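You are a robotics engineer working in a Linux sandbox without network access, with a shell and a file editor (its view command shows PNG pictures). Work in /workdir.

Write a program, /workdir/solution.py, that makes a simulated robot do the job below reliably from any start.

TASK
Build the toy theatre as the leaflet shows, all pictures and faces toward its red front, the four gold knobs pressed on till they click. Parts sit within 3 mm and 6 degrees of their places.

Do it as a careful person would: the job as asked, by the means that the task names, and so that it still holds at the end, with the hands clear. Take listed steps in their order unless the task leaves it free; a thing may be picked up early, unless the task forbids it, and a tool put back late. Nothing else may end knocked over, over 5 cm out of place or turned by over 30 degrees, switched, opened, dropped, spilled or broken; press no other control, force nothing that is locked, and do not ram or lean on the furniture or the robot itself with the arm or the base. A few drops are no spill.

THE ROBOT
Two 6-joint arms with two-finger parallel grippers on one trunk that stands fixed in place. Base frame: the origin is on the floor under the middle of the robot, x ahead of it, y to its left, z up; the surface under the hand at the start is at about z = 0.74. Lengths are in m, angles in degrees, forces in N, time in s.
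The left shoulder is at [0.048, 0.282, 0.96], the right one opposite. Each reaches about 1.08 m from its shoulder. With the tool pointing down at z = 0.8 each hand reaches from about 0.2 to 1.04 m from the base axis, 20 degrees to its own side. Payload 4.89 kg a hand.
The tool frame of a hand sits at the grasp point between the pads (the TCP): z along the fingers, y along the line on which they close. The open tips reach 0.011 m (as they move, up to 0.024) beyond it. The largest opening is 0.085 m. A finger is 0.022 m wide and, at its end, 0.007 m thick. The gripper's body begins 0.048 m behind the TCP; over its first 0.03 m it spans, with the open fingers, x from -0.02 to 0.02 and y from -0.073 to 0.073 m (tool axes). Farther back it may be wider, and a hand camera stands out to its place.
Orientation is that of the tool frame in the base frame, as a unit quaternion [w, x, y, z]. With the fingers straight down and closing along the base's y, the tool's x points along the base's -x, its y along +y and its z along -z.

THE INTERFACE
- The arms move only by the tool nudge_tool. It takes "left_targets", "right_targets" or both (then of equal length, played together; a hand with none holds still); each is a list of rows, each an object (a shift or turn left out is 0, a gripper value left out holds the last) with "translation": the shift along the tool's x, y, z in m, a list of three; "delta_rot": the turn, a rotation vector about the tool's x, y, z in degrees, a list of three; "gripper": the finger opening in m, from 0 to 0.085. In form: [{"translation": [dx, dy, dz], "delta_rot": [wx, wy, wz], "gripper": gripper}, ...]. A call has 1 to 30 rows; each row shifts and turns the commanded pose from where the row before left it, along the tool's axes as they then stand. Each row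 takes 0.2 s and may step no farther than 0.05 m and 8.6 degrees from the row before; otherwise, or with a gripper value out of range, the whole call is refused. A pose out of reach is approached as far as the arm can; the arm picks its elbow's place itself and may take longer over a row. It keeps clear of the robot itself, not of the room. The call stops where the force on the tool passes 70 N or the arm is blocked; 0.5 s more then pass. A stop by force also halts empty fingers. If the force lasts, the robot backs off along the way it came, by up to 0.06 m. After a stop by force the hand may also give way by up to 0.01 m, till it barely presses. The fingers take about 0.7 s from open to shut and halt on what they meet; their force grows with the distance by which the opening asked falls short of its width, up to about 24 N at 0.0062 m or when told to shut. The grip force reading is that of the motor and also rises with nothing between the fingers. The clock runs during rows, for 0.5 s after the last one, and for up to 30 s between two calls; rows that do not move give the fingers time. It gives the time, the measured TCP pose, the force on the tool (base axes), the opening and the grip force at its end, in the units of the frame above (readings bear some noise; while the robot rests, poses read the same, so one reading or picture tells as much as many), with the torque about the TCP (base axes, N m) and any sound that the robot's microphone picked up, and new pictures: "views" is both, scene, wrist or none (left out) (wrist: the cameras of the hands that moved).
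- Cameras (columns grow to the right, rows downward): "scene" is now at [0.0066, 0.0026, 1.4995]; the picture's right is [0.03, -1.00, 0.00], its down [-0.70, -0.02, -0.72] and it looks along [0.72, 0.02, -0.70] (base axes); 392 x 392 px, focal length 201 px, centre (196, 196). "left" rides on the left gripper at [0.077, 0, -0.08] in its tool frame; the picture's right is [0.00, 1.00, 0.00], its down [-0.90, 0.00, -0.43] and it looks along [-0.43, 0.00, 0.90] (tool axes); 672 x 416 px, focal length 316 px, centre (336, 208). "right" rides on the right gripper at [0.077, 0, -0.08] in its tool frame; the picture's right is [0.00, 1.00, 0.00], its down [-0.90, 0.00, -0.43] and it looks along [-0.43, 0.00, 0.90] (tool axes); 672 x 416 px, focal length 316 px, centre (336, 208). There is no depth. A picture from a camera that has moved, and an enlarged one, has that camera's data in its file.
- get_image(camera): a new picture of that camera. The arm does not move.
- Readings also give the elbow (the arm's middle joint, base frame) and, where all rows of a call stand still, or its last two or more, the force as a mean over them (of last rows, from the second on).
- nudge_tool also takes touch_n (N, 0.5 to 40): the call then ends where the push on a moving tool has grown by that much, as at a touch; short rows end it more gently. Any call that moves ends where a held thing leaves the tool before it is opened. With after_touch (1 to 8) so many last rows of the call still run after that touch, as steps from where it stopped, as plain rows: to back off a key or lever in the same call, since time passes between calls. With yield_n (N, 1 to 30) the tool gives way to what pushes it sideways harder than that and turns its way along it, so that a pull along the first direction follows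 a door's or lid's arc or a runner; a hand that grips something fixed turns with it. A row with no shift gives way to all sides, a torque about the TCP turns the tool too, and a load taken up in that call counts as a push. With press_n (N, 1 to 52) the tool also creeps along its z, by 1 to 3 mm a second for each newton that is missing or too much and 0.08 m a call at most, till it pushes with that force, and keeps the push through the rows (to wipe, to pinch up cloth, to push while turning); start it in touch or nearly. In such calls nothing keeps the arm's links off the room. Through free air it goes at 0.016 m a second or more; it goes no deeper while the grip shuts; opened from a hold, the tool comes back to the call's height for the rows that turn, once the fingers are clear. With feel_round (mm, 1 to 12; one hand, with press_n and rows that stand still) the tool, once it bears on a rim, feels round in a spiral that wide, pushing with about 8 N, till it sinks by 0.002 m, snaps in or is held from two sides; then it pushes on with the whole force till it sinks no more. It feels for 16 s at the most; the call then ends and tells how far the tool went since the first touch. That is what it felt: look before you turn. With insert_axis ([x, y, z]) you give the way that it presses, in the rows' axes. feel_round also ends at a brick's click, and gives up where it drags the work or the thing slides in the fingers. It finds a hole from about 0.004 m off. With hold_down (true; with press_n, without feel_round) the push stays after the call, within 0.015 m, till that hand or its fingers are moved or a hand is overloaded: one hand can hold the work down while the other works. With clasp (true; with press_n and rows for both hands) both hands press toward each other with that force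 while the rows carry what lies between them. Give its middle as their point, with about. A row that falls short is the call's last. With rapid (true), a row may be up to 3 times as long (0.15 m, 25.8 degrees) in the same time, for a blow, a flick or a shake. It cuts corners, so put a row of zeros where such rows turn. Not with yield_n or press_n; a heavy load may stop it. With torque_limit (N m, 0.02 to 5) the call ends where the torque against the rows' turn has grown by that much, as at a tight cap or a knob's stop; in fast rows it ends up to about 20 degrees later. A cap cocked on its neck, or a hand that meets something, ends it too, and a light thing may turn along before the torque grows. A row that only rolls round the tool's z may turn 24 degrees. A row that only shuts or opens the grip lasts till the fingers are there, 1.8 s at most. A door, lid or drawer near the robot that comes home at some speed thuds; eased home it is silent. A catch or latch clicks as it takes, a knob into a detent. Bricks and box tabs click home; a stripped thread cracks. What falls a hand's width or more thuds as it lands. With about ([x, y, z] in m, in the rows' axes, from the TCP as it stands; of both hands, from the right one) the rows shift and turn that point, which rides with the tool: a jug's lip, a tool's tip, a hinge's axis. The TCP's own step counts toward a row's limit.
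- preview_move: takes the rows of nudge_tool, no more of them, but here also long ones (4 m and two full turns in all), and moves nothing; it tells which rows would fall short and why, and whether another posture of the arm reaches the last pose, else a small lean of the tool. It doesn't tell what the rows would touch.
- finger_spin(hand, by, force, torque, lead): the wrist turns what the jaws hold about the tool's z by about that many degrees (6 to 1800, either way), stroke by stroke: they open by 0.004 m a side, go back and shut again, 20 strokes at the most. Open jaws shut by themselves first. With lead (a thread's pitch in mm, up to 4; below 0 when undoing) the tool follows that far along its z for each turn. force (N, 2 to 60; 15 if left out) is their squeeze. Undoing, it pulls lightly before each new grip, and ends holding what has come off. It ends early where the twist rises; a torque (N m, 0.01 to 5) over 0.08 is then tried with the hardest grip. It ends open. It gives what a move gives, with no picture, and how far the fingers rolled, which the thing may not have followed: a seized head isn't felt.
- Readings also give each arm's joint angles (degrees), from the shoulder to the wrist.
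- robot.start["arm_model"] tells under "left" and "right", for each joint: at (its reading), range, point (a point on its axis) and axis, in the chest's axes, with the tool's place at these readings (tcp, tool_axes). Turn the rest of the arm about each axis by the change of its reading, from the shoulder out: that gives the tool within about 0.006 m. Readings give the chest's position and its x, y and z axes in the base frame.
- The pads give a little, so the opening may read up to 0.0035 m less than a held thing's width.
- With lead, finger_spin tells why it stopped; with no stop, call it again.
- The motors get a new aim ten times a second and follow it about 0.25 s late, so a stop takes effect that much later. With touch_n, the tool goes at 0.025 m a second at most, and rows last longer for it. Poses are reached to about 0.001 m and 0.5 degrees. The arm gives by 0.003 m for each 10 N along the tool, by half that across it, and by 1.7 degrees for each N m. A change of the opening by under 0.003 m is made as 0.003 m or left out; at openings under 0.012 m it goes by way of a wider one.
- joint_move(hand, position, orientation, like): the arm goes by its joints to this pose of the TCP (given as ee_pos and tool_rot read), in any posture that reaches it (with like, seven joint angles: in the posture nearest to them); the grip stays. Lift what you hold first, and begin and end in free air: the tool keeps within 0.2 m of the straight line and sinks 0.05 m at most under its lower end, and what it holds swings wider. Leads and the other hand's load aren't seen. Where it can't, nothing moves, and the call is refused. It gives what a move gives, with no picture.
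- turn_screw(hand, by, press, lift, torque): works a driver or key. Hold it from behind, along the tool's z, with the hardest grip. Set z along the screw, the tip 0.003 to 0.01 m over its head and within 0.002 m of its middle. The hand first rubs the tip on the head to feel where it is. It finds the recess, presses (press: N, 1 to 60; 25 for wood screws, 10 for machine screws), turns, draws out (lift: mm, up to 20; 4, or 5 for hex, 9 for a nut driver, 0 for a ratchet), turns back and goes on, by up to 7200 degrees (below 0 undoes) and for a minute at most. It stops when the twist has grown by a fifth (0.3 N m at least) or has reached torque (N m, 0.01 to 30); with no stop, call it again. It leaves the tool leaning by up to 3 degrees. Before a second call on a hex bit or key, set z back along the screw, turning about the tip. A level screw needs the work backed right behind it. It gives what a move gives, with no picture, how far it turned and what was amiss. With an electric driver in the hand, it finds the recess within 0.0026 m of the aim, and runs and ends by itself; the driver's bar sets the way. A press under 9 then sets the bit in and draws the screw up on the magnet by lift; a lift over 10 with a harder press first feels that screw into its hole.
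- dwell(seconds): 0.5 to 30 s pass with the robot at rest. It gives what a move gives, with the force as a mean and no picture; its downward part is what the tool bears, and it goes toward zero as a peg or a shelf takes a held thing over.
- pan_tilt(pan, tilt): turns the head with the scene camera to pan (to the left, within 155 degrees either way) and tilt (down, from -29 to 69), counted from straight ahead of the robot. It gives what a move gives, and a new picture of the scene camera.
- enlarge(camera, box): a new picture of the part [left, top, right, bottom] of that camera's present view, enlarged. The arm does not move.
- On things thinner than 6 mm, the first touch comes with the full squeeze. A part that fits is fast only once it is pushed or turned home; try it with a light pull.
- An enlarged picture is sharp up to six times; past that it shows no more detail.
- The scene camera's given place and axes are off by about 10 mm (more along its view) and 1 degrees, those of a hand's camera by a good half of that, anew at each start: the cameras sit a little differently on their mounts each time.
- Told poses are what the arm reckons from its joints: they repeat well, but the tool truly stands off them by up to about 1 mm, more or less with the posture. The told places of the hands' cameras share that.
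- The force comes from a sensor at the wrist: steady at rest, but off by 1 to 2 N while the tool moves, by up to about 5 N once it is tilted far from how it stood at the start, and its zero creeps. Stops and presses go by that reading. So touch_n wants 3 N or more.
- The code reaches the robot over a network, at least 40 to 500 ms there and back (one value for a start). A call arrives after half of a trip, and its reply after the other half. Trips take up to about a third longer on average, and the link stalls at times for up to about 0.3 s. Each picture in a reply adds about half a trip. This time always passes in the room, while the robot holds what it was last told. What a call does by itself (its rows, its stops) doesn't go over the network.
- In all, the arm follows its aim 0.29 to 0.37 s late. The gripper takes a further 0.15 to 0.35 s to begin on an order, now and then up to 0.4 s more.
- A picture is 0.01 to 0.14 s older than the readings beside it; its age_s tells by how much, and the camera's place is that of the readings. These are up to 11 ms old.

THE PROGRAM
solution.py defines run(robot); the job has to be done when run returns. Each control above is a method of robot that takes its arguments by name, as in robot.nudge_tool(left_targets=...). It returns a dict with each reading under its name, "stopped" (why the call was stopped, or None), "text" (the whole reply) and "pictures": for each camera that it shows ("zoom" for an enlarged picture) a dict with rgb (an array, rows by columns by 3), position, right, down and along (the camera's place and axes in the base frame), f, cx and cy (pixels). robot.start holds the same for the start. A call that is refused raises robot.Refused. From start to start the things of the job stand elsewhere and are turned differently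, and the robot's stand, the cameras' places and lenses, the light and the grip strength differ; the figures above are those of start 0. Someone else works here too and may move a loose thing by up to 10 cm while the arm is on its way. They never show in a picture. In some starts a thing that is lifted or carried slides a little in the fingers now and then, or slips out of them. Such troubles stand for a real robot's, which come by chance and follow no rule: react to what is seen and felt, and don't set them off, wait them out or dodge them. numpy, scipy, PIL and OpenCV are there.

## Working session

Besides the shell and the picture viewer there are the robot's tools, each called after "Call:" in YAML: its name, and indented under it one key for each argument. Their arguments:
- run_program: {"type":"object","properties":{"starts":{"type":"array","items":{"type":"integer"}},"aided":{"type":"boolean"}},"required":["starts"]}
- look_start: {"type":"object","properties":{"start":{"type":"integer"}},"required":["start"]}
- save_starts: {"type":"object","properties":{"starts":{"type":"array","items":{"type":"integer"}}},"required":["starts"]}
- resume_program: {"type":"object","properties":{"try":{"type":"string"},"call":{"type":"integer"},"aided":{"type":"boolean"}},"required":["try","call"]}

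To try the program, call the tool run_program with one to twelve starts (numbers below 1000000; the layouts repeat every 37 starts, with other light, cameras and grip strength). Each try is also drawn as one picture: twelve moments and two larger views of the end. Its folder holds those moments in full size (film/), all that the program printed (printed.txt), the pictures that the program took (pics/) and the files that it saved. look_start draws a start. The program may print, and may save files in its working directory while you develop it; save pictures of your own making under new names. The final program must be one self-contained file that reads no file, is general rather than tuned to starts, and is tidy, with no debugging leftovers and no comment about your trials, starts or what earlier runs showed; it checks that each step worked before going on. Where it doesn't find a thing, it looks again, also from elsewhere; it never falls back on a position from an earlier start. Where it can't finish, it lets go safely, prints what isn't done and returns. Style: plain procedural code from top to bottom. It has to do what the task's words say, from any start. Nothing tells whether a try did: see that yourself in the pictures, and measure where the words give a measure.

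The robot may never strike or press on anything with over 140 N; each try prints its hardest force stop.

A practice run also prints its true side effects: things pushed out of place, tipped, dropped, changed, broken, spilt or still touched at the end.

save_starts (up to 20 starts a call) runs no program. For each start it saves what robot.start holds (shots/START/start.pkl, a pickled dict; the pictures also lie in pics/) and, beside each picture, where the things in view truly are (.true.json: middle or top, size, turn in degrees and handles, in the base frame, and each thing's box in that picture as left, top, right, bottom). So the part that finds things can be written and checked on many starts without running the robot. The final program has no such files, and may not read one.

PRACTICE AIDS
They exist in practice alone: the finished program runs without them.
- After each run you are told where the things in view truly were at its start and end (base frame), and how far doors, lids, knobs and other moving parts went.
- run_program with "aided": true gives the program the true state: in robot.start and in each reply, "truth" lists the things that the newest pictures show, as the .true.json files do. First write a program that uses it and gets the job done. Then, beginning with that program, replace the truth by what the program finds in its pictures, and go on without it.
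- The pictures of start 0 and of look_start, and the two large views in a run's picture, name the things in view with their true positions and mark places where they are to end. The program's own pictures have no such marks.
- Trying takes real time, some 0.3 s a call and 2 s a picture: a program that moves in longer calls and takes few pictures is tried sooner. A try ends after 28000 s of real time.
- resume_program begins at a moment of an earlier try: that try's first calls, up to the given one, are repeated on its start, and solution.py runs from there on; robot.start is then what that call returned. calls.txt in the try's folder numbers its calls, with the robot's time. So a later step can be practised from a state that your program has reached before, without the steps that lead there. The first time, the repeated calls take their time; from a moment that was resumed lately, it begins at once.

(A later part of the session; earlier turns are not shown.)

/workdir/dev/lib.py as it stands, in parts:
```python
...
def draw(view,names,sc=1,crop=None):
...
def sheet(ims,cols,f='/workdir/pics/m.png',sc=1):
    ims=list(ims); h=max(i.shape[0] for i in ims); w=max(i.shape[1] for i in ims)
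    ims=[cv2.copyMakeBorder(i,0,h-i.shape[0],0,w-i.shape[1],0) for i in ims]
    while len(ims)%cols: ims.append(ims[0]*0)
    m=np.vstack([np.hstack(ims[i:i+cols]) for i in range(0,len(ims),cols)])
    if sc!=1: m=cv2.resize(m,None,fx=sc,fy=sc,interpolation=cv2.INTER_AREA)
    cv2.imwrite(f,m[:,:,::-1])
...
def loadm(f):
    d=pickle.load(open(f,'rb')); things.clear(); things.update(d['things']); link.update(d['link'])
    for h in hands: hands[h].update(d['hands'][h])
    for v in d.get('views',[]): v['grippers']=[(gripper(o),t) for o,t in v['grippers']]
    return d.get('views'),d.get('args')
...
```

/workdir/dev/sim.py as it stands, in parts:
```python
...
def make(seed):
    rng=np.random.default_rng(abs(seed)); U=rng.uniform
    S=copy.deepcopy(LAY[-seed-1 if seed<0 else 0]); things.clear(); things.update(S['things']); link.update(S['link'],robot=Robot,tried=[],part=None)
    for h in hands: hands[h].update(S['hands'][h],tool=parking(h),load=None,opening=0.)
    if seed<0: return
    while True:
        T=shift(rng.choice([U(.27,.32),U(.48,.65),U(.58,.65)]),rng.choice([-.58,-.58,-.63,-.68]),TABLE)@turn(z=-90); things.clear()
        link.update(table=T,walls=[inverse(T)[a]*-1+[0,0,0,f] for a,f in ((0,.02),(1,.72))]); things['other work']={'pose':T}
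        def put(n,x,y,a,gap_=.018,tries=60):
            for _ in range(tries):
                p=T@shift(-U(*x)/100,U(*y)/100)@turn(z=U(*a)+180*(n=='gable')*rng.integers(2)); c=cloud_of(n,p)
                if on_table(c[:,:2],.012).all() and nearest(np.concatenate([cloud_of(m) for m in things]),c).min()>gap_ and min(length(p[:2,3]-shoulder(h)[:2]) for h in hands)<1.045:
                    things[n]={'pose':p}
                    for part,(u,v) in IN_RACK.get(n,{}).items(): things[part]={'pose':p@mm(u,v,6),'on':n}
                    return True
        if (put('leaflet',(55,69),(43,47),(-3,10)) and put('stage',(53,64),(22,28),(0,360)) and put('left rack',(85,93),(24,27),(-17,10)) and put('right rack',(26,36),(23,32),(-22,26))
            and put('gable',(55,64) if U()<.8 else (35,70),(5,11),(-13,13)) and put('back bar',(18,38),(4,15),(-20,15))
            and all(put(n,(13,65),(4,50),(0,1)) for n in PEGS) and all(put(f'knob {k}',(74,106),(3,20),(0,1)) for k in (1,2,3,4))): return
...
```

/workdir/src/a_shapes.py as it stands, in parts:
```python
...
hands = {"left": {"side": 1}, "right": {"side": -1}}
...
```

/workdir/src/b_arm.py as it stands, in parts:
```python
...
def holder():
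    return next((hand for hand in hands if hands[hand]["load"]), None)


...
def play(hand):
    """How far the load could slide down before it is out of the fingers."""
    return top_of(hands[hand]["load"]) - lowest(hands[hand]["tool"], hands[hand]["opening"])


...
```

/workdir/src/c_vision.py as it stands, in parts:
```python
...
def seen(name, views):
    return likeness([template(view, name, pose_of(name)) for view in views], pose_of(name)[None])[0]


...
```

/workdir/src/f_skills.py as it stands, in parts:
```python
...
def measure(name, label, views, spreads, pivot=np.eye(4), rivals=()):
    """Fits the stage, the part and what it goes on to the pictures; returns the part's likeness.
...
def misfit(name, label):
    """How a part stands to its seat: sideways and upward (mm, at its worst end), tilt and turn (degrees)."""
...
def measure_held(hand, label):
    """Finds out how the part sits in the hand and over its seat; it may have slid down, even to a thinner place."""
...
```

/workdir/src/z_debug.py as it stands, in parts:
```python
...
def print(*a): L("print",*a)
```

```bash
cd /workdir; cat src/i_rescue.py src/z_debug.py; cat dev/lib.py dev/cov.py
```

```text
# ---------------------------------------------------------------- taking up a part that fell

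FACES, EDGES, HEIGHT = np.eye(4), turn(z=90), turn(x=90)
STAND_OFF = 0.12


def pinches(width, across, xs, zs):
    return [(width, mm(x, 0, z) @ across) for x in xs for z in zs]


PINCHES = {
    **{name: pinches(24, FACES, [0], (9, 14)) + pinches(20.5, FACES, [0], [41]) for name in PEGS},
    "knob": pinches(18, FACES, [0], (8, 12)),
    "post": pinches(14, FACES, [0], (20, 45, 75, 105, 128)),
    "toadstool": pinches(4, FACES, [0], (8, 26, 42)) + pinches(18, EDGES, [0], (3, 8, 20))
    + pinches(38, EDGES, [0], [38]),
    "hill": pinches(4, FACES, (-78, -40, 0, 40, 78), [28]) + pinches(4, FACES, (-45, 0, 45), (12, 40))
    + pinches(50.5, HEIGHT, (-48, 48), [25]) + pinches(53.5, HEIGHT, (-25, 0, 25), [27]),
    "fir": pinches(4, FACES, [0], (12, 38, 65, 88)) + pinches(26, EDGES, [0], (7, 12)) + pinches(56, EDGES, [0], [27])
    + pinches(43, EDGES, [0], [56]),
    "apple tree": pinches(4, FACES, [0], (12, 35, 92)) + pinches(4, FACES, (-15, 15), [73])
    + pinches(26, EDGES, [0], (12, 26)) + pinches(56, EDGES, [0], [73]),
    "curtain": pinches(4, FACES, (-7, 7), (15, 50, 85, 117)) + pinches(40, EDGES, [0], (30, 55, 85, 115)),
    "backdrop": pinches(4, FACES, (-89, -82, 82, 89), (28, 70, 110))
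    + pinches(4, FACES, (-40, 0, 40), (6, 13, 110, 118)),
    "back bar": pinches(22, FACES, (-95, -50, 0, 50, 95), [5]) + pinches(10, HEIGHT, (-95, -50, 50, 95), [5]),
    "gable": pinches(22, FACES, (-103, 103), [5]) + pinches(10, HEIGHT, (-103, 103), [5])
    + pinches(4, FACES, (-40, 0, 40), [34]),
}


def pinch_tools(width, wide, pinch):
    """Tool poses at a pinch: the closing line along it or some degrees more level, the tips clear of the tops."""
    slope = math.degrees(math.asin(np.clip(pinch[2, 1], -1, 1)))
    frame = shift(*pinch[:3, 3]) @ turn(z=math.degrees(math.atan2(-pinch[0, 1], pinch[1, 1])))
    for off, spin, lean in itertools.product({round(min(a, abs(slope))) for a in (0, 15, 30, 40)}, BY_FACES, LEANS):
        tool = frame @ turn(x=slope - off * np.sign(slope)) @ turn(z=spin) @ turn(y=lean) @ DOWN
        tool = tool @ shift(z=0.007 + width / 2000 * math.sin(math.radians(off)) - fingertip(width / 1000))
        low = min(lowest(tool, width / 1000), lowest(tool, wide))
        for lift in set(np.maximum(LEVELS + 0.001 - low, 0)) if tool[2, 2] < -0.45 else ():
            yield above(tool, lift), off * np.sign(slope), frame


def loose_takes(name):
    """The ways in which a hand can take a fallen part, the best first."""
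    form, pose, takes = shape_of(name), pose_of(name), []
    around = {hand: obstacles(hand, [name], True) for hand in hands}
    for width, pinch in PINCHES[kind_of(name)]:
        pinch, shut = pose @ pinch, width / 1000
        wide = max(width + 12, 20 if abs(pinch[2, 1]) > 0.9 else 26) / 1000
        for tool, off, frame in pinch_tools(width, wide, pinch):
            contacts = carry(inverse(tool) @ pinch, np.outer((-1, 1), (0, shut / 2, 0)))
            bite = min(fingertip(shut) - contacts[:, 2].max(), 0.009 - np.abs(contacts[:, 0]).max())
            aligned = frame @ turn(x=-off * (width < 12)) @ inverse(frame) @ pose
            if (bite < 0.0003 or gap(gripper(shut), tool, cloud_of(name, aligned)) < -0.002
                    or min(gap(gripper(wide), above(tool, up), cloud_of(name)) for up in (0, 0.015, 0.03)) < 0.002):
                continue
            cost = (abs(off) / 70 + 0.3 * (tilt(tool @ DOWN) / 45) ** 2 + 0.25 * max(0, 1 - bite / 0.005)
                    + 1.5 * length(pinch[:3, 3] - middle_of(name)))
            shallow = np.abs(lowest(tool, shut) - LEVELS).min() < 0.0012 and bite < 0.004
            for hand in hands:
                worth = ease(hand, tool, wide, rise_over(name, tool), around[hand])
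                if worth > -0.5 and min(ease(hand, tool, shut, up, around[hand]) for up in (0.02, 0.045)) > -0.5:
                    takes.append({"worth": worth - cost - twist(hand, tool) - tried(hand, tool), "hand": hand,
                                  "name": name, "reach": inverse(pose) @ tool, "hold": inverse(tool) @ aligned,
                                  "width": width, "wide": wide, "firm": bite > 0.004 and abs(off) < 8,
                                  "shallow": shallow})
    return sorted(takes, key=lambda take: -take["worth"])


def best_move(takes, goals):
    """The take that serves one of the goal poses best; without one, it names no hand."""
    best = {"worth": -1.5}
    around = {hand: obstacles(hand, [take["name"] for take in takes], True) for hand in hands}
    for take, goal in itertools.product(takes, goals):
        hand, tool = take["hand"], goal @ inverse(take["hold"])
        cost = 0.3 * (tilt(tool @ DOWN) / 45) ** 2
        if tool[2, 2] < -0.53 and take["worth"] - cost > best["worth"]:
            sunk = max(TABLE + 0.001 - lowest(tool, take["width"] / 1000), 0)
            raised = shift(z=min(sunk, 0.007)) @ tool
            end = ease(hand, raised, openings(take["width"])[1], 0.05, around[hand]) - 100 * sunk
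            worth = take["worth"] - cost - 0.6 * (1 - end) - twist(hand, tool)
            if end > -0.5 and worth > best["worth"]:
                best = {**take, "worth": worth, "goal": goal}
    return best


def seat_holds(hand, label):
    """The holds with which that hand can seat a part, with their worth."""
    kind, around, holds = SEATS[label]["kind"], obstacles(hand, free_parts(label), True), []
    for grasp in grasps(kind, lambda width: seat_pose(label), 36):
        ends = [ease(hand, tool, openings(grasp["width"])[1], 0.05, around) for tool in grasp["tools"]]
        for tool, end in zip(grasp["tools"], [max(ends)] * len(ends) if kind in ROUND + EITHER_WAY else ends):
            if end > -0.5:
                holds.append({"worth": end - grasp["cost"], "hold": inverse(tool) @ grasp["pose"], "hand": hand,
                              "width": grasp["width"], "wide": openings(grasp["width"])[0] - 0.008, "firm": True})
    return holds


def finger_cloud(take):
    """Points on the giving hand, as it holds the part and as it lets go, in the part's axes."""
    forms = [gripper(take["width"] / 1000), gripper(openings(take["width"])[1])]
    for form in forms:
        if "cloud" not in form:
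            form["cloud"] = shape(form["solids"], 0.005)["cloud"]
    return carry(inverse(take["hold"]), np.concatenate([form["cloud"] for form in forms]))


def room_beside(giving, hold):
    return min(gap(gripper(hold["wide"]), inverse(hold["hold"]) @ shift(z=-back), giving) for back in (0, 0.025, 0.05))


def meetings(take, hold):
    """Poses for the part in free air, at which both hands reach it at ease and a fall would do least harm."""
    poses = twisted(np.hstack([chance.uniform((420, -250, 880), (880, 250, 1080), (12000, 3)),
                               Rotation.random(12000, random_state=chance).as_rotvec(degrees=True)]))
    poses = poses @ shift(*-shape_of(take["name"])["middle"])
    perils = peril(poses[:, :3] @ [*shape_of(take["name"])["middle"], 1])
    tools = [poses @ inverse(plan["hold"]) for plan in (take, hold)]
    around = {"points": obstacles(take["hand"], [take["name"]])["points"], "arm": np.array([(0, 0, 0, 0.0)])}
    found = []
    for k in np.flatnonzero(np.maximum(tools[0][:, 2, 2], tools[1][:, 2, 2]) < -0.25):
        stands = [(plan["hand"], tool[k] @ shift(z=-back)) for back in (0, STAND_OFF)
                  for plan, tool in zip((take, hold), tools)]
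        spares, rolls, balls = zip(*[posture(*stand) for stand in stands])
        if min(spares) > 0.02 and max(np.abs(rolls)) < 200:
            room = (length(balls[0][:9, None, :3] - balls[1][:9, :3]) - balls[0][:9, 3:] - balls[1][:9, 3]).min()
            leans = sum((tilt(tool @ DOWN) / 90) ** 2 for _, tool in stands[:2])
            worth = min(room / 0.25, 1) + min(min(spares) / 0.1, 1) - leans - max(np.abs(rolls)) / 400
            found.append((worth - 1.5 * perils[k], k, stands))
    form = shape_of(take["name"])
    return (poses[k] for _, k, stands in sorted(found, key=lambda f: -f[0])[:60]
            if all(clearance(*stand, 0.04, around, (form, inverse(stand[1]) @ poses[k]), TRAVEL_FLOOR - 0.03) > 0.025
                   for stand in stands))


def handovers(take, holds):
    """Holds for the other hand that keep clear of the giving one, each with a pose to meet at."""
    giving = finger_cloud(take)
    rooms = [(room, hold) for hold in holds if (room := room_beside(giving, hold)) > 0.005]
    for _, hold in sorted(rooms, key=lambda r: -min(r[0] / 0.025, 1) - r[1]["worth"])[:4]:
        yield from ((hold, pose) for pose in itertools.islice(meetings(take, hold), 2))


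def measure_in_hand(giver):
    """Finds out by both cameras how the part sits in the giving hand."""
    name, views = hands[giver]["load"], [photo(hand) for hand in hands]
    pivot = inverse(hands[giver]["hold"]) @ shift(z=fingertip(hands[giver]["opening"]) - 0.004)
    fits = [seek(name, views, pose_of(name), np.array([1, 0.5, 1, 2, 2, 1]) * size, pivot) for size in (1, 3, 6)]
    things[name]["pose"], score = max(fits, key=lambda fit: standing_out(name, views, fit[0]))
    camera = unknown((0.8, 0.8, 0.8, 0.15, 0.15, 0.15), views=[view for view in views if view["hand"] == giver])
    adjust(views, [name], [unknown((2, 2, 2, 3, 3, 3), [name], pivot=pivot), camera], (4, 3))
    if seen(name, views) < 0.45:
        raise RuntimeError(f"the {name} is not seen in the hand")
    hands[giver]["hold"] = inverse(hands[giver]["tool"]) @ pose_of(name)


def hand_over(giver, label):
    """Passes the part to the other hand, which takes it as its seat needs."""
    taker, name = other(giver), hands[giver]["load"]
    holds = seat_holds(taker, label)

    def taking(back=0.0):
        return pose_of(name) @ inverse(hold["hold"]) @ shift(z=-back)

    for hold, meeting in handovers({**hands[giver]["plan"], "hold": hands[giver]["hold"]}, holds):
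        park(taker)
        fingers(taker, hold["wide"])
        if (go(giver, meeting @ inverse(hands[giver]["hold"]), 60) and go(taker, taking(STAND_OFF), 60)
                and joints_allow(taker, [taking()])):
            break
    else:
        raise RuntimeError(f"the hands find no way to pass the {name}")
    for back in (0.045, 0.0):
        measure_in_hand(giver)
        if room_beside(finger_cloud({**hands[giver]["plan"], "hold": hands[giver]["hold"]}), hold) < 0.003:
            raise RuntimeError(f"the {name} has slid too far to be passed")
        settle(taker, taking(back + 0.04 * (back == 0)))
    if glide(taker, taking(), step=0.004, touch_n=5):
        glide(taker, hands[taker]["tool"] @ shift(z=-0.05), step=0.01)
        raise RuntimeError(f"the {taker} hand met something on its way to the {name}")
    fingers(taker, 0)
    if not gripping(taker, hold["width"]):
        fingers(taker, hold["wide"])
        glide(taker, taking(STAND_OFF), step=0.01)
        raise RuntimeError(f"the fingers missed the {name}")
    hands[giver]["load"] = None
    hands[taker].update(load=name, plan={**hands[giver]["plan"], **hold},
                        hold=inverse(hands[taker]["tool"]) @ pose_of(name))
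    centre_load(taker)
    fingers(giver, openings(hands[giver]["plan"]["width"])[1])
    glide(giver, hands[giver]["tool"] @ shift(z=-STAND_OFF), step=0.01)
    park(giver)


def plan_standing(name, takes):
    spots = free_spots(name, theatre_site(), count=5) if kind_of(name) in STANDS and takes else []
    return best_move(takes, [pose for spot in spots for pose in turned(name, spot)])


def lying_spots(name, rest):
    """Free poses on the table for a part that rests so, and the same ones end for end."""
    spots = free_spots(name, theatre_site(), shift(*-rest[:3, 3]) @ rest, 8)
    middles = [shift(*carry(place, shape_of(name)["middle"])) for place in spots]
    return spots, [middle @ turn(z=180) @ inverse(middle) @ place for middle, place in zip(middles, spots)]


def flat_ways(name):
    kind = kind_of(name)
    return [turn(y=side * 90) if kind in ROUND else turn(x=side * (78 if kind == "gable" else 90)) for side in (1, -1)]


def move(plan):
    """Carries out a plan to put a part elsewhere, if there is one; tells whether there was."""
    if "hand" in plan:
        pick_up(plan)
        put_down(plan["hand"], plan["goal"])
    return "hand" in plan


def put_back(hand):
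    """Sets down a part that cannot be seated as it is held: in its rack if it has one, else on the table."""
    name, hold = hands[hand]["load"], hands[hand]["hold"]
    takes = [{**hands[hand]["plan"], "hold": hold, "worth": 1}]
    plan = best_move(takes, [pose for _, label, slot in sockets(name) for pose in alike(kind_of(name), slot)
                             if not label and takes[0]["firm"]])
    if "hand" not in plan:
        plan = plan_standing(name, takes)
    for rest in [*flat_ways(name), takes[0]["start"], DOWN @ hold]:
        if "hand" not in plan:
            plan = best_move(takes, sum(lying_spots(name, rest), []))
    if "hand" not in plan:
        raise RuntimeError(f"no place to put the {name} down")
    put_down(hand, plan["goal"])


def plan_rescue(name, label, takes):
    """How a fallen part gets nearer to its seat: it is taken there at once, stood on the table, or passed on."""
    direct = best_move([take for take in takes if take["firm"]], alike(kind_of(name), seat_pose(label)))
    if direct["worth"] > 0.2 and name not in PEGS:
        return direct
    standing = {**plan_standing(name, takes), "aside": True}
    if standing["worth"] > 0:
        return standing
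    holds = {hand: seat_holds(other(hand), label) if kind_of(name) != "knob" and takes else [] for hand in hands}
    for take in [take for take in takes if holds[take["hand"]]][:40]:
        if next(handovers(take, holds[take["hand"]]), None):
            return {**take, "firm": False}
    return max(direct, standing, key=lambda plan: plan["worth"])


def plan_laying(name, label, takes):
    """A plan to lay the part on a free piece of the table, if possible one from which it can be rescued."""
    plans = []
    for rest in [*flat_ways(name), pose_of(name)] if takes else ():
        for spots in lying_spots(name, rest):
            options = [best_move(takes, [spot]) for spot in spots]
            plans += sorted((plan for plan in options if "hand" in plan), key=lambda plan: -plan["worth"])[:3]
    worths = []
    for plan in plans:
        worths.append(imagine(name, plan["goal"], lambda name: plan_rescue(name, label, loose_takes(name)))["worth"])
        if worths[-1] > 0.1:
            break
    return {**plans[np.argmax(worths)], "aside": True} if plans else {}


def free_ways(name):
    """The ways on which a part can slide, those that lead farthest into the open first."""
    pose, cloud, points = pose_of(name), cloud_of(name), obstacles("left", [name])["points"]
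    jam, ways = max(overlap(name, pose), 0) + 0.002, []
    for angle in range(0, 360, 15):
< truncated lines 272-371 >
...turn {**{k:v[k] for k in ("hand","told","camera","f","centre","image")},"grippers":[([k for k,g in gripper_shapes.items() if g is f][0]/1000,t) for f,t in v["grippers"]]}
def _state(): return {"lost":dict(lost),"things":{k:dict(v) for k,v in things.items()},"hands":{h:{k:v for k,v in s.items() if k!="view"} for h,s in hands.items()},"link":{k:v for k,v in link.items() if k not in("robot","views")}}
def _wrap(name,before=None,after=None):
    f=globals()[name]
    def g(*a,**k):
        c=before(*a,**k) if before else None
        try: r=f(*a,**k)
        except Exception as e:
            if not getattr(e,"told",0):
                L("!!",name,e if isinstance(e,RuntimeError) else "Traceback "+" / ".join(traceback.format_exc().splitlines()[-7:])[:700]); e.told=1
            raise
        if after: after(r,c,*a,**k)
        return r
    globals()[name]=g
def _m_before(name,label,views,spread,pivot=np.eye(4),rivals=()):
    pickle.dump({**_state(),"views":[_slim(v) for v in views],"args":(name,label,spread,pivot)},open(f"m{_n['calls']:04d}.pkl","wb"))
    return pose_of(name),pose_of("stage")
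def _m_after(r,c,name,label,views,spread,pivot=None,rivals=()):
    off=inverse(seat_pose(label))@pose_of(name); d=inverse(c[0])@pose_of(name); s=inverse(c[1])@pose_of("stage")
    L(f"  meas {r:.2f} off",_f(off[:3,3]*1000),_f(rotation_of(off@turn(z=-heading(off)*(kind_of(name) in ROUND)))),"chg",_f(d[:3,3]*1000),_f(rotation_of(d)),"stage",_f([*s[:2,3]*1000,heading(s)]))
    _save(name,views,[name,"stage",*supports(label)])
_wrap("measure",_m_before,_m_after)
_last={}
_wrap("photo",None,lambda r,c,*a,**k:_last.update(view=r,views=_last.get("views",[])[-3:]+[r]))
def _l_after(r,c,hand,name,*a):
    d=inverse(c)@pose_of(name); L(f"  look {seen(name,[_last['view']]):.2f}",_f(d[:3,3]*1000),_f(rotation_of(d))); _save("look"+name,[_last["view"]],[name])
_wrap("look_at",lambda h,n,*a:pose_of(n),_l_after)
_wrap("take_hold",lambda p:"hand" in p and L(" plan",p["name"],p["hand"],f"lean {tilt(pose_of(p['name'])@p['reach']@DOWN):.0f} worth {p['worth']:.2f} w {p['width']}"+" loose"*(not p['firm'])+" shallow"*bool(p.get('shallow'))),lambda r,c,p:L("  grip",_f(hands[p["hand"]]["opening"]*1000),_f(hands[p["hand"]]["force"])))
def _p_before(label):
    L("==",label); pickle.dump(_state(),open(f"s{_n['calls']:04d}.pkl","wb"))
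_wrap("work_on",_p_before)
_wrap("make_room",lambda:_p_before("room"))
_wrap("look_again",lambda:L("-- look again"),lambda r,c:L("   missing",[n for n in [*SEARCHES,*IN_RACK["left rack"],*IN_RACK["right rack"]] if n not in things]))
_wrap("drag",lambda b,h,w:L(" drag",b,h,_f(w*1000)))
_wrap("put_down",lambda h,g:L(" put down",_f(g[:2,3],3),_f(heading(g)),"tilt",_f(tilt(g),0),"lean",_f(tilt(g@inverse(hands[h]["hold"])@DOWN),0)))
def _truth(mid):
    T=[t for ts in _n.get("truth",[]) for t in ts if "centre" in t]
    if T:
        t=min(T[::-1],key=lambda t:length(np.array(t["centre"])-mid)); return t["name"],_f((mid-t["centre"])*1000)
def _s_after(r,c,name,views,*a):
    L(f"  search {name} {len(views)}v {r[1]:.2f}",_f(carry(r[0],shape_of(name)["middle"]),3),"up",_f(r[0][2,:3],2))
_wrap("search",lambda n,V,g:pickle.dump({**_state(),"views":[_slim(v) for v in V],"name":n,"guesses":g},open(f"q{_n['calls']:04d}.pkl","wb")),_s_after)
def _e_before(name,views,pose): pickle.dump({**_state(),"views":[_slim(v) for v in views],"name":name,"pose":pose},open(f"e{_n['calls']:04d}.pkl","wb"))
def _e_after(r,c,name,views,pose):
    L("  enter",name,{k:v for k,v in things[name].items() if k!="pose"},_f(middle_of(name),3),"up",_f(pose_of(name)[2,:3],2),"low",_f(1000*(cloud_of(name)[:,2].min()-TABLE)),_truth(middle_of(name)))
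    _save("enter"+name,best_views(name,views,pose,3),[name])
_wrap("enter",_e_before,_e_after)
_wrap("look_for",None,lambda r,c,name,views:name in things or (L("  not found",name),pickle.dump({**_state(),"views":[_slim(v) for v in views],"name":name},open(f"n{_n['calls']:04d}.pkl","wb"))))
_wrap("take_up",lambda n,l:(L(" take up",n),pickle.dump({**_state(),"args":(n,l)},open(f"t{_n['calls']:04d}.pkl","wb"))))
_wrap("let_go",lambda h:L("  let go"))
_wrap("rake",lambda n:L(" rake",n))
_wrap("plan_raking",None,lambda r,c,n:L("  rake plan",r[0],_f(r[1][:3,3],3),"lean",_f(tilt(r[1]@DOWN),0),"way",_f(r[2]*1000,0)))
_wrap("hand_over",lambda g,l:(L(" hand over from",g),pickle.dump({**_state(),"args":(g,l)},open(f"h{_n['calls']:04d}.pkl","wb"))))
_wrap("put_back",lambda h:(L(" put back",h),pickle.dump({**_state(),"args":(h,)},open(f"b{_n['calls']:04d}.pkl","wb"))))
def _h_after(r,c,giver):
    name=hands[giver]["load"]; d=inverse(c)@pose_of(name); V=_last["views"][-2:]
    L(f"  in hand {seen(name,V):.2f}",_f(d[:3,3]*1000),_f(rotation_of(d)),_truth(middle_of(name))); _save("hand"+name,V,[name])
    pickle.dump({**_state(),"views":[_slim(v) for v in V],"args":(giver,c)},open(f"i{_n['calls']:04d}.pkl","wb"))
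_wrap("measure_in_hand",lambda g:pose_of(hands[g]["load"]),_h_after)
def _f_after(r,c,name,view):
    L("  facing",None if r is None else _f(wrap(r-heading(pose_of("stage"))))); _save("face"+name,[view],[name])
    pickle.dump({**_state(),"views":[_slim(view)],"args":(name,)},open(f"f{_n['calls']:04d}.pkl","wb"))
_wrap("facing",None,_f_after)
_wrap("overview",None,lambda r,c,*a:pickle.dump({**_state(),"views":[_slim(v) for v in r],"truth":_n.get("truth")},open(f"v{_n['calls']:04d}.pkl","wb")))
def _g_after(r,c,hand,*stops,**k):
    miss=length(hands[hand]["tool"][:3,3]-stops[-1][:3,3])
    if miss>0.005: L("   short",hand,_f(miss*1000),"goal",_f(coordinates(hand,stops[-1]),3),"at",_f(coordinates(hand,hands[hand]["tool"]),3))
    if hands[hand]["load"] and "step" not in k: L("   carry low point",[(int(100*s[0,3]),int(100*s[1,3]),int(1000*(lowest(s,0,load_of(hand))-TABLE))) for s in stops])
_wrap("glide",None,_g_after)
for _k in ("go","travel","insert","check_seated","pick_up","press_knob","turn_to_front","set_aside","fetch","loose_takes","best_move","move","clear_hands","survey","send"): _wrap(_k)
_run=run
def run(robot):
    if RESUME:
        S=pickle.loads(zlib.decompress(base64.b64decode(RESUME))); _n["calls"]=S["calls"]
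        def _wake(r):
            things.update(S["things"]); lost.update(S.get("lost",{})); link.update(S["link"],robot=r)
            for h in hands: hands[h].update(S["hands"][h],view={"f":316.3,"centre":np.array([335.5,207.5]),"image":np.zeros((416,672,3),np.uint8),"hand":h})
        globals().update(wake=_wake,survey=lambda:None)
        globals()["SEATS_ALL"]=dict(SEATS)
    try: _run(_Robot(robot))
    except Exception: L(traceback.format_exc()); import builtins; builtins.print("TRACEBACK")
    L("end"); pickle.dump(_state(),open("end.pkl","wb"))
def print(*a): L("print",*a)
import pickle,sys,time,glob,os
os.environ.setdefault('OMP_NUM_THREADS','1')
for _f in sorted(glob.glob('/workdir/src/[a-y]_*.py')): exec(compile(open(_f).read(),_f,'exec'))
np.set_printoptions(precision=3,suppress=True,linewidth=170)
STARTS=[0,1,2,3,6,7,9,12,13,14,16,18]
def load(s):
    d=pickle.load(open(f'/workdir/runs/013_start{s}/data.pkl','rb'))
    things.clear()
    for h in hands.values(): h['true']=np.eye(4); h['white']=np.ones(3,np.float32)
    for v in d['views']: v['grippers']=[(gripper(o),t) for o,t in v['grippers']]
    return d['views'],d['truth']
PAL=np.array([[160,160,160],[230,170,80],[255,0,0],[255,120,200],[130,0,200],[0,80,255],[0,180,0],[0,0,0]],np.uint8)
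def draw(view,names,sc=1,crop=None):
    im=cv2.resize(view['image'],None,fx=sc,fy=sc,interpolation=cv2.INTER_CUBIC); allp=[]
    for n in names:
        sh=template(view,n,pose_of(n),600)
        p=(project(view,carry(pose_of(n),sh['points']))+.5)*sc-.5; allp.append(p)
        for q,w in zip(p,sh['weight']):
            cv2.circle(im,(int(round(q[0]*16)),int(round(q[1]*16))),10 if sc>1 else 4,(0,255,255) if w>.5 else (255,255,0),-1,cv2.LINE_8,4)
    if crop:
        c=np.concatenate(allp); c=(c.min(0)+c.max(0))/2 if len(c) else np.array([0,0])
        im=cv2.getRectSubPix(im,crop,(float(round(c[0]))+.5*(1-crop[0]%2),float(round(c[1]))+.5*(1-crop[1]%2)))
    return im
def sheet(ims,cols,f='/workdir/pics/m.png',sc=1):
    ims=list(ims); h=max(i.shape[0] for i in ims); w=max(i.shape[1] for i in ims)
    ims=[cv2.copyMakeBorder(i,0,h-i.shape[0],0,w-i.shape[1],0) for i in ims]
    while len(ims)%cols: ims.append(ims[0]*0)
    m=np.vstack([np.hstack(ims[i:i+cols]) for i in range(0,len(ims),cols)])
    if sc!=1: m=cv2.resize(m,None,fx=sc,fy=sc,interpolation=cv2.INTER_AREA)
    cv2.imwrite(f,m[:,:,::-1])
def loadcal(s):
    V,T=load(s); P,H=pickle.load(open('/workdir/dev/cal13.pkl','rb'))[s]
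    for h in hands: hands[h]['true'],hands[h]['white']=H[h]
    for v in V: v['camera']=v['told']@hands[v['hand']]['true']
    things['stage']={'pose':P}
    return V,T
def offsets(m):
    "per matched point: local point, local 3D shift (mm, in the local xy plane or z) that explains the miss"
    v=m['view']; P=pose_of(m['name']); X=carry(P,m['points']); miss=((m['pixels']-project(v,X))*m['across']).sum(1)
    g=np.stack([((project(v,X+1e-6*P[:3,k])-project(v,X))*m['across']).sum(1) for k in range(3)],1)*1e3
    return m['points']*1000,miss,g,m['weight']
NAMES={'toadstool flat':'toadstool','hill flat':'hill','fir tree flat':'fir','apple tree flat':'apple tree','castle backdrop':'backdrop','curtain flat':'curtain','theatre post':'post','star gable':'gable','back bar':'back bar','post knob':'knob','theatre stage':'stage'}
def kind_true(t):
    if t['name']=='peg doll': return {55:'queen',64:'wizard',52:'green doll'}[round(max(t['size'])*1000)]
    return NAMES.get(t['name'])
def from_truth(T):
    n={}
    for t in T:
        k=kind_true(t)
        if k is None or k=='stage': continue
        name=k
        if k in('curtain','post','knob'): n[k]=n.get(k,0)+1; name=f'{k} {n[k]}'
        things[name]={'pose':shift(*t['centre'])@turn(z=t['yaw'])@shift(*-SHAPES[k]['middle'])}
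    things['left rack']={'pose':pose_of('hill')@mm(0,40,-6)}
    c=np.mean([pose_of(f'post {i}')[:3,3] for i in (1,2,3,4)],0)
    things['right rack']={'pose':shift(c[0],c[1],TABLE)@turn(z=heading(pose_of('post 1')))@mm(0,40,0)}
def ortho(V,z,x0=.2,x1=1.35,y0=-.75,y1=.75,res=.002):
    P=np.stack(np.meshgrid(np.arange(x1,x0,-res),np.arange(y1,y0,-res),[z],indexing='ij'),-1)[:,:,0]
    acc=0;W=1e-6
    for v in V:
        p=project(v,P); w=in_frame(v,p)*(lookup(develop(v)['labels'],p)!=DARK)*((v['camera'][2,3]-z)/length(P-v['camera'][:3,3]))**12
        acc=acc+cv2.remap(v['image'],p.astype(np.float32),None,1)*w[...,None]; W=W+w
    return (acc/W[...,None]).astype(np.uint8)
def loadm(f):
    d=pickle.load(open(f,'rb')); things.clear(); things.update(d['things']); link.update(d['link'])
    for h in hands: hands[h].update(d['hands'][h])
    for v in d.get('views',[]): v['grippers']=[(gripper(o),t) for o,t in v['grippers']]
    return d.get('views'),d.get('args')
def F(x,d=1): return ' '.join(f'{v:5.{d}f}' for v in np.ravel(x))
def state(f):
    S=pickle.load(open(f if f[0]=='/' else '/workdir/runs/'+f,'rb')); things.clear(); things.update(S['things']); link.update(S['link']); lost.update(S.get('lost',{}))
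    for h in hands: hands[h].update(S['hands'][h]); hands[h].setdefault('view',{"f":316.3,"centre":np.array([335.5,207.5]),"image":np.zeros((416,672,3),np.uint8),"hand":h})
    for v in S.get('views',[]): v['grippers']=[(gripper(o),t) for o,t in v['grippers']]
    return S

def crops(V,c,size=.24,n=4,px=330,names=()):
    out=[]
    for v in V:
        p=project(v,c)
        if in_frame(v,p,15) and lookup(develop(v)['labels'],p)!=DARK or in_frame(v,p,15) and v['f']>400:
            s=int(size*v['f']/length(c-v['camera'][:3,3])); im=draw(v,names) if names else v['image']
            out.append((min(p[0],672-p[0],p[1],416-p[1],s/2)+s/50,cv2.resize(cv2.getRectSubPix(im,(s,s),tuple(map(float,p))),(px,px),interpolation=cv2.INTER_CUBIC)))
    out=[o[1] for o in sorted(out,key=lambda o:-o[0])[:n]]
    return out+[np.zeros((px,px,3),np.uint8)]*(n-len(out))
def pics(run,lo,hi):
    import json; V=[]
    for f in sorted(glob.glob(f'/workdir/runs/{run}/pics/*.json'),key=lambda f:int(os.path.basename(f).split('_')[0])):
        k=int(os.path.basename(f).split('_')[0])
        if lo<=k<=hi and 'true' not in f and 'scene' not in f:
            j=json.load(open(f)); V.append((k,j,f))
    return V
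"""cov.py seed n : how many made-up falls have a rescue plan"""
exec(open('/workdir/dev/lib.py').read())
def fall(rng):
    while True:
        f=rng.choice(sorted(glob.glob('/workdir/runs/022_start*/s*.pkl'))); state(f)
        link['tried']=[]
        todo=[l for l in SEATS if not sitter(l)]
        if not todo or holder() or any(n not in things or things[n].get('fallen') for n in PARTS) or not os.path.basename(f)[1:5].isdigit(): continue
        label=todo[0]; name=free_parts(label)[0]; a=middle_of(name)[:2]; b=seat_pose(label)[:2,3]
        for h in hands: hands[h].update(tool=parking(h),opening=0.)
        del things[name]
        for _ in range(200):
            p=a+(b-a)*rng.uniform()**1.5+rng.normal(0,.035,2); kind=kind_of(name)
            rest=flat_ways(name)[rng.integers(2)] if kind not in ('gable','back bar') or rng.uniform()<.6 else np.eye(4)
            if name in PEGS: rest=turn(y=96)
            pose=turn(z=rng.uniform(0,360))@rest; m=carry(pose,shape_of(name)['middle']); pose=shift(*(p-m[:2]))@pose
            eye=np.array([*p,9.]); d,_,_,o=cast(eye,-UP[None],[(shape_of(n),pose_of(n)) for n in BASES]); level=min(LEVELS,key=lambda l:abs(9-d[0]-l))
            pose=shift(z=level-cloud_of(name,pose)[:,2].min())@pose
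            if overlap(name,pose)<.0005 and on_table(cloud_of(name,pose)[:,:2],0).all() and all(gap(shape_of(name),pose,cloud_of(n))>-.0005 for n in things):
                things[name]={'pose':pose,'fallen':tilt(pose)>1}; return f,name,label,level
def solve_case(name,label):
    way=[]
    for k in range(4):
        takes=loose_takes(name); plan=plan_rescue(name,label,takes)
        if 'hand' in plan: return way+[('stand' if plan.get('aside') else 'direct' if 'goal' in plan else 'pass')+f" {plan['worth']:.1f}"+' shallow'*bool(plan['shallow'])]
        plan=plan_laying(name,label,takes)
        if 'hand' in plan: way.append('lay'); things[name]['pose']=plan['goal']; continue
        try: hand,tool,w=plan_raking(name)
        except RuntimeError: return way+[f'NONE({len(takes)} takes)']
        way.append(f'rake{length(w)*100:.0f}'); pose=shift(*w)@pose_of(name); m=carry(pose,shape_of(name)['middle'])
        low=shift(z=TABLE-cloud_of(name,pose)[:,2].min())@pose
        things[name]['pose']=low if overlap(name,low)<.001 else pose
    return way+['LOOP']
if __name__=='__main__':
    for seed in range(int(sys.argv[1]),int(sys.argv[2])):
        f,name,label,level=fall(np.random.default_rng(seed)); t=time.time(); m=middle_of(name)
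        print(seed,name,'on',{0:'table',17:'rack',26:'stage'}[round((level-TABLE)*1000)],F(m[:2],2),' '.join(solve_case(name,label)),f'{time.time()-t:.0f}s',flush=True)
```

```bash
cd /workdir; sed -n 266,340p src/i_rescue.py; sed -n 1,32p src/z_debug.py
sed -i "s/link.update(S\['link'\],robot=Robot,tried=\[\],part=None)/link.update(S['link'],robot=Robot,tried=[],part=None,raked=[],missed=[])/" dev/sim.py
sed -i "s/link\['tried'\]=\[\]/link.update(tried=[],raked=[],missed=[])/" dev/cov.py
cd dev; (timeout 500 python3 sim.py 0 -1 -2 3 > s1.txt 2>&1 &) ; timeout 500 python3 sim.py 0 4 6 7 > s2.txt 2>&1; sleep 20; cat s1.txt s2.txt
```

```text
def free_ways(name):
    """The ways on which a part can slide, those that lead farthest into the open first."""
    pose, cloud, points = pose_of(name), cloud_of(name), obstacles("left", [name])["points"]
    jam, ways = max(overlap(name, pose), 0) + 0.002, []
    for angle in range(0, 360, 15):
        for steps in range(1, 21):
            way = turn(z=angle)[:3, 0] * 0.005 * steps
            if not on_table((cloud + way)[:, :2], 0.015).all() or overlap(name, shift(*way) @ pose) > jam:
                break
            if steps in (6, 12, 20):
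                room = nearest(points[points[:, 2] > cloud[:, 2].max()], cloud + way)
                rolling = length(np.cross(turn(z=angle)[:3, 0], pose[:3, 2])) * (kind_of(name) in ROUND)
                ways.append((room.mean() + 0.5 * room.min() - 0.1 * length(way) - 0.04 * rolling, way))
    return [way for _, way in sorted(ways, key=lambda w: -w[0])]


def plan_raking(name):
    """A hand, the pose at which its shut fingertips rest on the part, and a way to draw the part along."""
    form, eye = shape_of(name), middle_of(name) + 9 * UP
    aims = carry(pose_of(name), 0.7 * chance.choice(form["cloud"], 40) + 0.3 * form["solids"][0]["middle"]) - eye
    depth, _, normal, owner = cast(eye, aims / length(aims)[:, None], [(form, pose_of(name))])
    tops = (eye + aims * (depth / length(aims))[:, None])[(owner == 0) & (normal[:, 2] > 0.8)][:8]
    around, touches = {hand: obstacles(hand, [name], True) for hand in hands}, []
    for top, hand, spin, lean in itertools.product(tops, hands, range(0, 360, 30), (0, 18, -18, 36, -36)):
        tool = shift(*top) @ turn(z=spin) @ turn(y=lean) @ DOWN @ shift(z=-fingertip(0))
        tool = shift(z=top[2] - lowest(tool, 0)) @ tool
        worth = ease(hand, tool, 0, rise_over(name, tool), around[hand])
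        if worth > 0:
            cost = 5 * length(top - middle_of(name)) + (lean / 60) ** 2 + tried(hand, tool)
            touches.append((worth - cost, hand, tool))
    plans = []
    for way in free_ways(name)[:24]:
        for _, hand, tool in sorted(touches, key=lambda touch: -touch[0])[:30]:
            if all(ease(hand, shift(*way * k) @ tool, 0, 0.03, around[hand]) > 0 for k in np.linspace(1, 0.1, 10)):
                plans.append((hand, tool, way))
                break
    if not plans:
        raise RuntimeError(f"no hand can get at the {name} where it lies")
    return next((plan for plan in plans if imagine(name, shift(*plan[2]) @ pose_of(name), loose_takes)), plans[0])


def rake(name):
    """Draws a part out of a corner in which no hand can take it."""
    if link["raked"].count(name) >= 8:
        raise RuntimeError(f"the {name} cannot be drawn to where a hand can take it")
    hand, tool, way = plan_raking(name)
    link.update(part=name, tried=[*link["tried"], (hand, tool)], raked=[*link["raked"], name])
    park(other(hand))
    fingers(hand, 0)
    travel(hand, above(tool, rise_over(name, tool)))
    come_down(hand, above(tool, 0.008))
    if not touch_down(hand, 0.014):
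        raise RuntimeError(f"the {name} was not felt")
    slide(hand, way, 0.004, press_n=5, insert_axis=(-tool[2, :3]).tolist())
    rise(hand, 0.06)
    relocate(name, shift(*way) @ pose_of(name))
    lose(name)
    look_for(name, [])


def take_up(name, label):
    """Takes a fallen part to seat it or to pass it on; if neither will do, it is brought to a better place."""
    takes = loose_takes(name)
    plan = plan_rescue(name, label, takes)
    if "hand" not in plan:
        plan = plan_laying(name, label, takes)
    if "hand" not in plan:
        rake(name)
    elif plan.get("aside"):
        move(plan)
    else:
        pick_up(plan)
import pickle, time, traceback, base64, zlib
_log=open("log.txt","w"); _n={"calls":0,"t":0,"pic":0,"depth":0}
def L(*a): _log.write(f"[{_n['calls']} {_n['t']:.0f} {time.process_time():.0f}] "+" ".join(str(x) for x in a)+"\n"); _log.flush()
def _f(x,d=1): return np.round(np.array(x,float),d).tolist()
class _Robot:
    def __init__(s,r): s.r=r; s.start=r.start; s.Refused=r.Refused
    def __getattr__(s,k):
        def call(**kw):
            rep=getattr(s.r,k)(**kw); _n["calls"]+=1; _n["t"]=rep.get("time_s",_n["t"])
            if "truth" in rep and rep.get("pictures"): _n["truth"]=_n.get("truth",[])[-5:]+[rep["truth"]]
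            if k=="preview_move":
                _n["pv"]=_n.get("pv",0)+1
                if _n["pv"]==1 or "would fall short" in rep["text"]: L("   preview",rep["text"].replace("\n"," | ")[:330])
                return rep
            if "feel_round" in kw: L("   feel",[l.split(":")[-1] for l in rep["text"].splitlines() if "first touch" in l],(rep.get("stopped") or "").split(":")[1:2]); return rep
            heard=[l for l in rep["text"].splitlines() if "heard" in l]
            if rep.get("stopped") or heard:
                h="left" if "left_targets" in kw else "right"
                L("   stop:",(rep.get("stopped") or "").replace("stopped in ","").replace(" hand)",")")[:44],heard,_f(rep.get(h+"_ee_pos",0),4),_f(rep.get(h+"_contact_force",0)))
            return rep
        return call
def _draw(view,names):
    im=view["image"].copy()
    for n in names:
        sh=template(view,n,pose_of(n),150)
        for q in project(view,carry(pose_of(n),sh["points"])):
            cv2.circle(im,(int(round(q[0]*16)),int(round(q[1]*16))),8,(0,255,255) if n==names[0] else (255,0,255),-1,cv2.LINE_8,4)
    return im
def _save(tag,views,names):
    global chance
    keep=chance; chance=np.random.default_rng(0)
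    cv2.imwrite(f"o{_n['calls']:04d}_{tag.replace(' ','')}.jpg",np.hstack([_draw(v,names) for v in views])[:,:,::-1]); chance=keep
Traceback (most recent call last):
  File "/workdir/dev/sim.py", line 75, in <module>
    for seed in (range(int(sys.argv[1]),int(sys.argv[2])) if len(sys.argv)==3 else map(int,sys.argv[2:] or sys.argv[1:])): job(seed)
                                                                                                                           ~~~^^^^^^
  File "/workdir/dev/sim.py", line 63, in job
    make(seed); LOG.clear(); N['calls']=0; t=time.time(); N['label']='room'; ok='ok'
    ~~~~^^^^^^
  File "/workdir/dev/sim.py", line 47, in make
    for h in hands: hands[h].update(S['hands'][h],tool=parking(h),load=None,opening=0.)
                                                       ~~~~~~~^^^
  File "/workdir/src/b_arm.py", line 314, in parking
    ahead = max(link["table"][0, 3] + 0.17, 0.45) if hands[hand]["load"] else 0.45
                                                     ~~~~~~~~~~~^^^^^^^^
KeyError: 'load'
Traceback (most recent call last):
  File "/workdir/dev/sim.py", line 75, in <module>
    for seed in (range(int(sys.argv[1]),int(sys.argv[2])) if len(sys.argv)==3 else map(int,sys.argv[2:] or sys.argv[1:])): job(seed)
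                                                                                                                           ~~~^^^^^^
  File "/workdir/dev/sim.py", line 63, in job
    make(seed); LOG.clear(); N['calls']=0; t=time.time(); N['label']='room'; ok='ok'
    ~~~~^^^^^^
  File "/workdir/dev/sim.py", line 47, in make
    for h in hands: hands[h].update(S['hands'][h],tool=parking(h),load=None,opening=0.)
                                                       ~~~~~~~^^^
  File "/workdir/src/b_arm.py", line 314, in parking
    ahead = max(link["table"][0, 3] + 0.17, 0.45) if hands[hand]["load"] else 0.45
                                                     ~~~~~~~~~~~^^^^^^^^
KeyError: 'load'
```

```bash
cd /workdir/dev
sed -i "s/for h in hands: hands\[h\].update(S\['hands'\]\[h\],tool=parking(h),load=None,opening=0.)/for h in hands: hands[h].update(S['hands'][h],load=None,opening=0.); hands[h]['tool']=parking(h)/" sim.py
timeout 520 python3 sim.py 0 -1 -2 3 > s1.txt 2>&1 & timeout 520 python3 sim.py 0 4 6 7 > s2.txt 2>&1; wait; cat s1.txt s2.txt
```

```text
-1 ok x0.49 336c 184s 
-2 ok x0.53 341c 104s 
3 ok x0.28 342c 188s 
4 ok x0.56 374c 183s 
6 ok x0.54 343c 109s 
7 ok x0.53 340c 145s 
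```

```bash
cd /workdir/dev
(timeout 3000 python3 cov.py 0 100 > s1.txt 2>&1 &)
cat > r4.py <<'E'
exec(open('/workdir/dev/lib.py').read())
ims=[]
for f in ['026_start55/m0447.pkl','026_start75/m0575.pkl','026_start75/m0578.pkl']:
    V,(name,label,spread,pivot)=loadm('/workdir/runs/'+f)
    hand=holder(); t=time.time()
    if hand:
        st=hands[hand]; print(f,name,label,'opening',st['opening'],'play',play(hand))
        both_views=lambda h,n:V
        try: measure_held(hand,label); r=seen(name,V)
        except RuntimeError as e: r=e
        print(r,misfit(name,label),f'{time.time()-t:.0f}s')
    else:
        r=measure(name,label,V,spread,pivot); print(f,name,label,r,misfit(name,label),f'{time.time()-t:.0f}s')
    ims+=[draw(v,[name]) for v in V]
sheet(ims,2)
E
python3 r4.py
```

```text
026_start55/m0447.pkl curtain 2 left curtain opening 0.0039 play 0.032555193453970954
0.8815237782981116 (np.float64(0.7950771586095607), np.float64(18.856153755863176), 0.519486391621034, 0.1404260900050076) 1s
026_start75/m0575.pkl post 1 back right post opening 0.014 play 0.041979767077432895
0.7133880766322565 (np.float64(0.3793262020553799), np.float64(22.603186804686093), 0.3923368478463599, 0) 1s
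026_start75/m0578.pkl post 1 back right post opening 0.014 play 0.04195573354259674
0.8379942811122573 (np.float64(14.941821072561467), np.float64(-12.26086826725492), 0.5842733116882912, 0) 0s
```

View /workdir/pics/m.png

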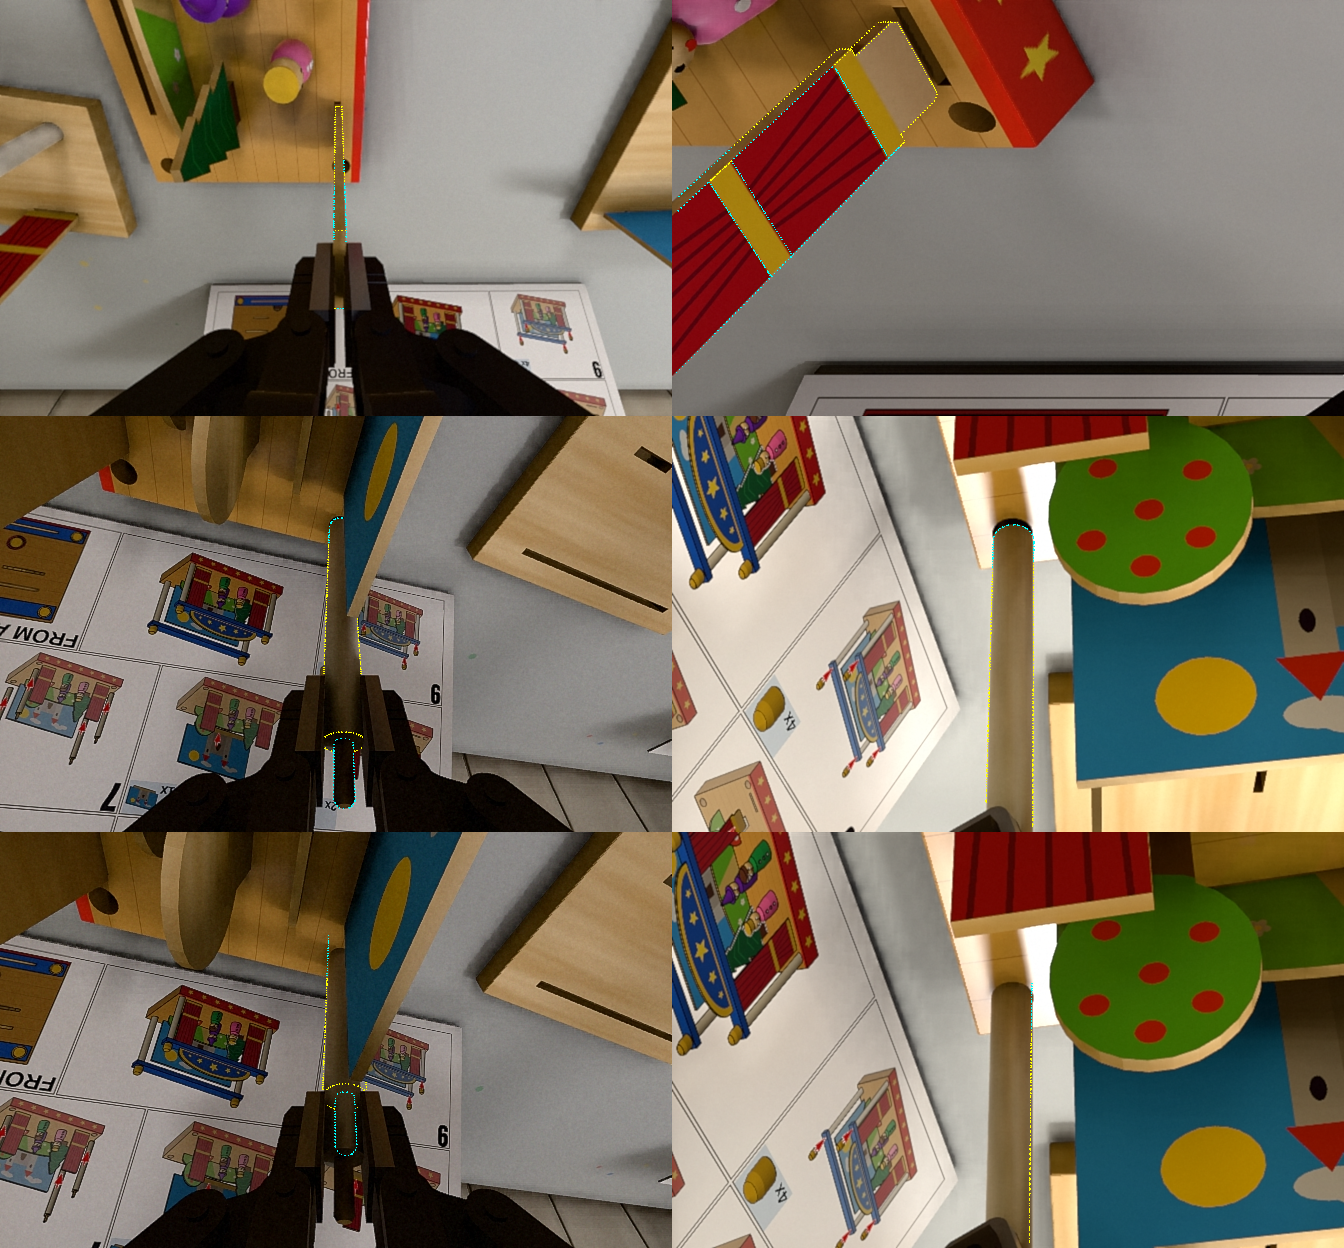

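```bash
cd /workdir; grep -n -E "^\[(44[0-9]|45[0-9]) " runs/026_start55/log.txt | cut -c1-220; grep -n -E "^\[(57[0-9]|58[0-9]) " runs/026_start75/log.txt | cut -c1-220
```

```text
134:[443 726 63]    carry low point [204.0, 204.0, 54.0]
135:[447 727 64]   meas 0.61 off [0.3, -0.5, 41.0] [-0.2, 0.3, 0.1] chg [-0.6, 0.1, -0.3] [-0.0, 0.2, 0.0] stage [-0.9, 0.3, -0.0]
136:[449 730 64] !! insert the right hand does not get to its place
137:[449 730 64] print Mishap: the right hand does not get to its place
138:[453 736 64] -- look again
139:[456 742 64]    carry low point [235.0, 234.0, 234.0]
150:[571 1094 113]   meas 0.68 off [-0.5, 0.4, 48.8] [0.3, 0.2, -0.0] chg [-0.7, -0.4, 1.0] [0.1, 0.2, -0.1] stage [-0.0, 0.4, -0.2]
151:[575 1099 113]   meas 0.46 off [-0.4, 0.1, 22.5] [-0.2, 0.3, 0.0] chg [-0.8, -0.2, 0.8] [0.1, 0.2, 0.1] stage [-0.0, 0.3, 0.0]
152:[578 1106 114]   meas 0.62 off [-14.3, -2.6, 12.1] [0.2, 0.1, -0.0] chg [-11.8, -10.3, 12.5] [0.4, 0.2, -0.2] stage [-0.3, -0.6, 0.0]
153:[578 1106 114]   let go
154:[582 1112 114]   meas 0.65 off [-13.9, -3.8, -0.0] [1.0, 0.1, -0.0] chg [0.3, 0.0, -0.0] [0.9, 0.6, 0.4] stage [0.2, -0.1, 0.0]
155:[587 1117 115]   meas 0.65 off [-15.0, -3.3, -0.3] [-2.5, -1.4, -0.0] chg [-1.0, -0.2, -0.3] [-1.5, -2.5, 0.3] stage [0.0, -0.2, 0.0]
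```

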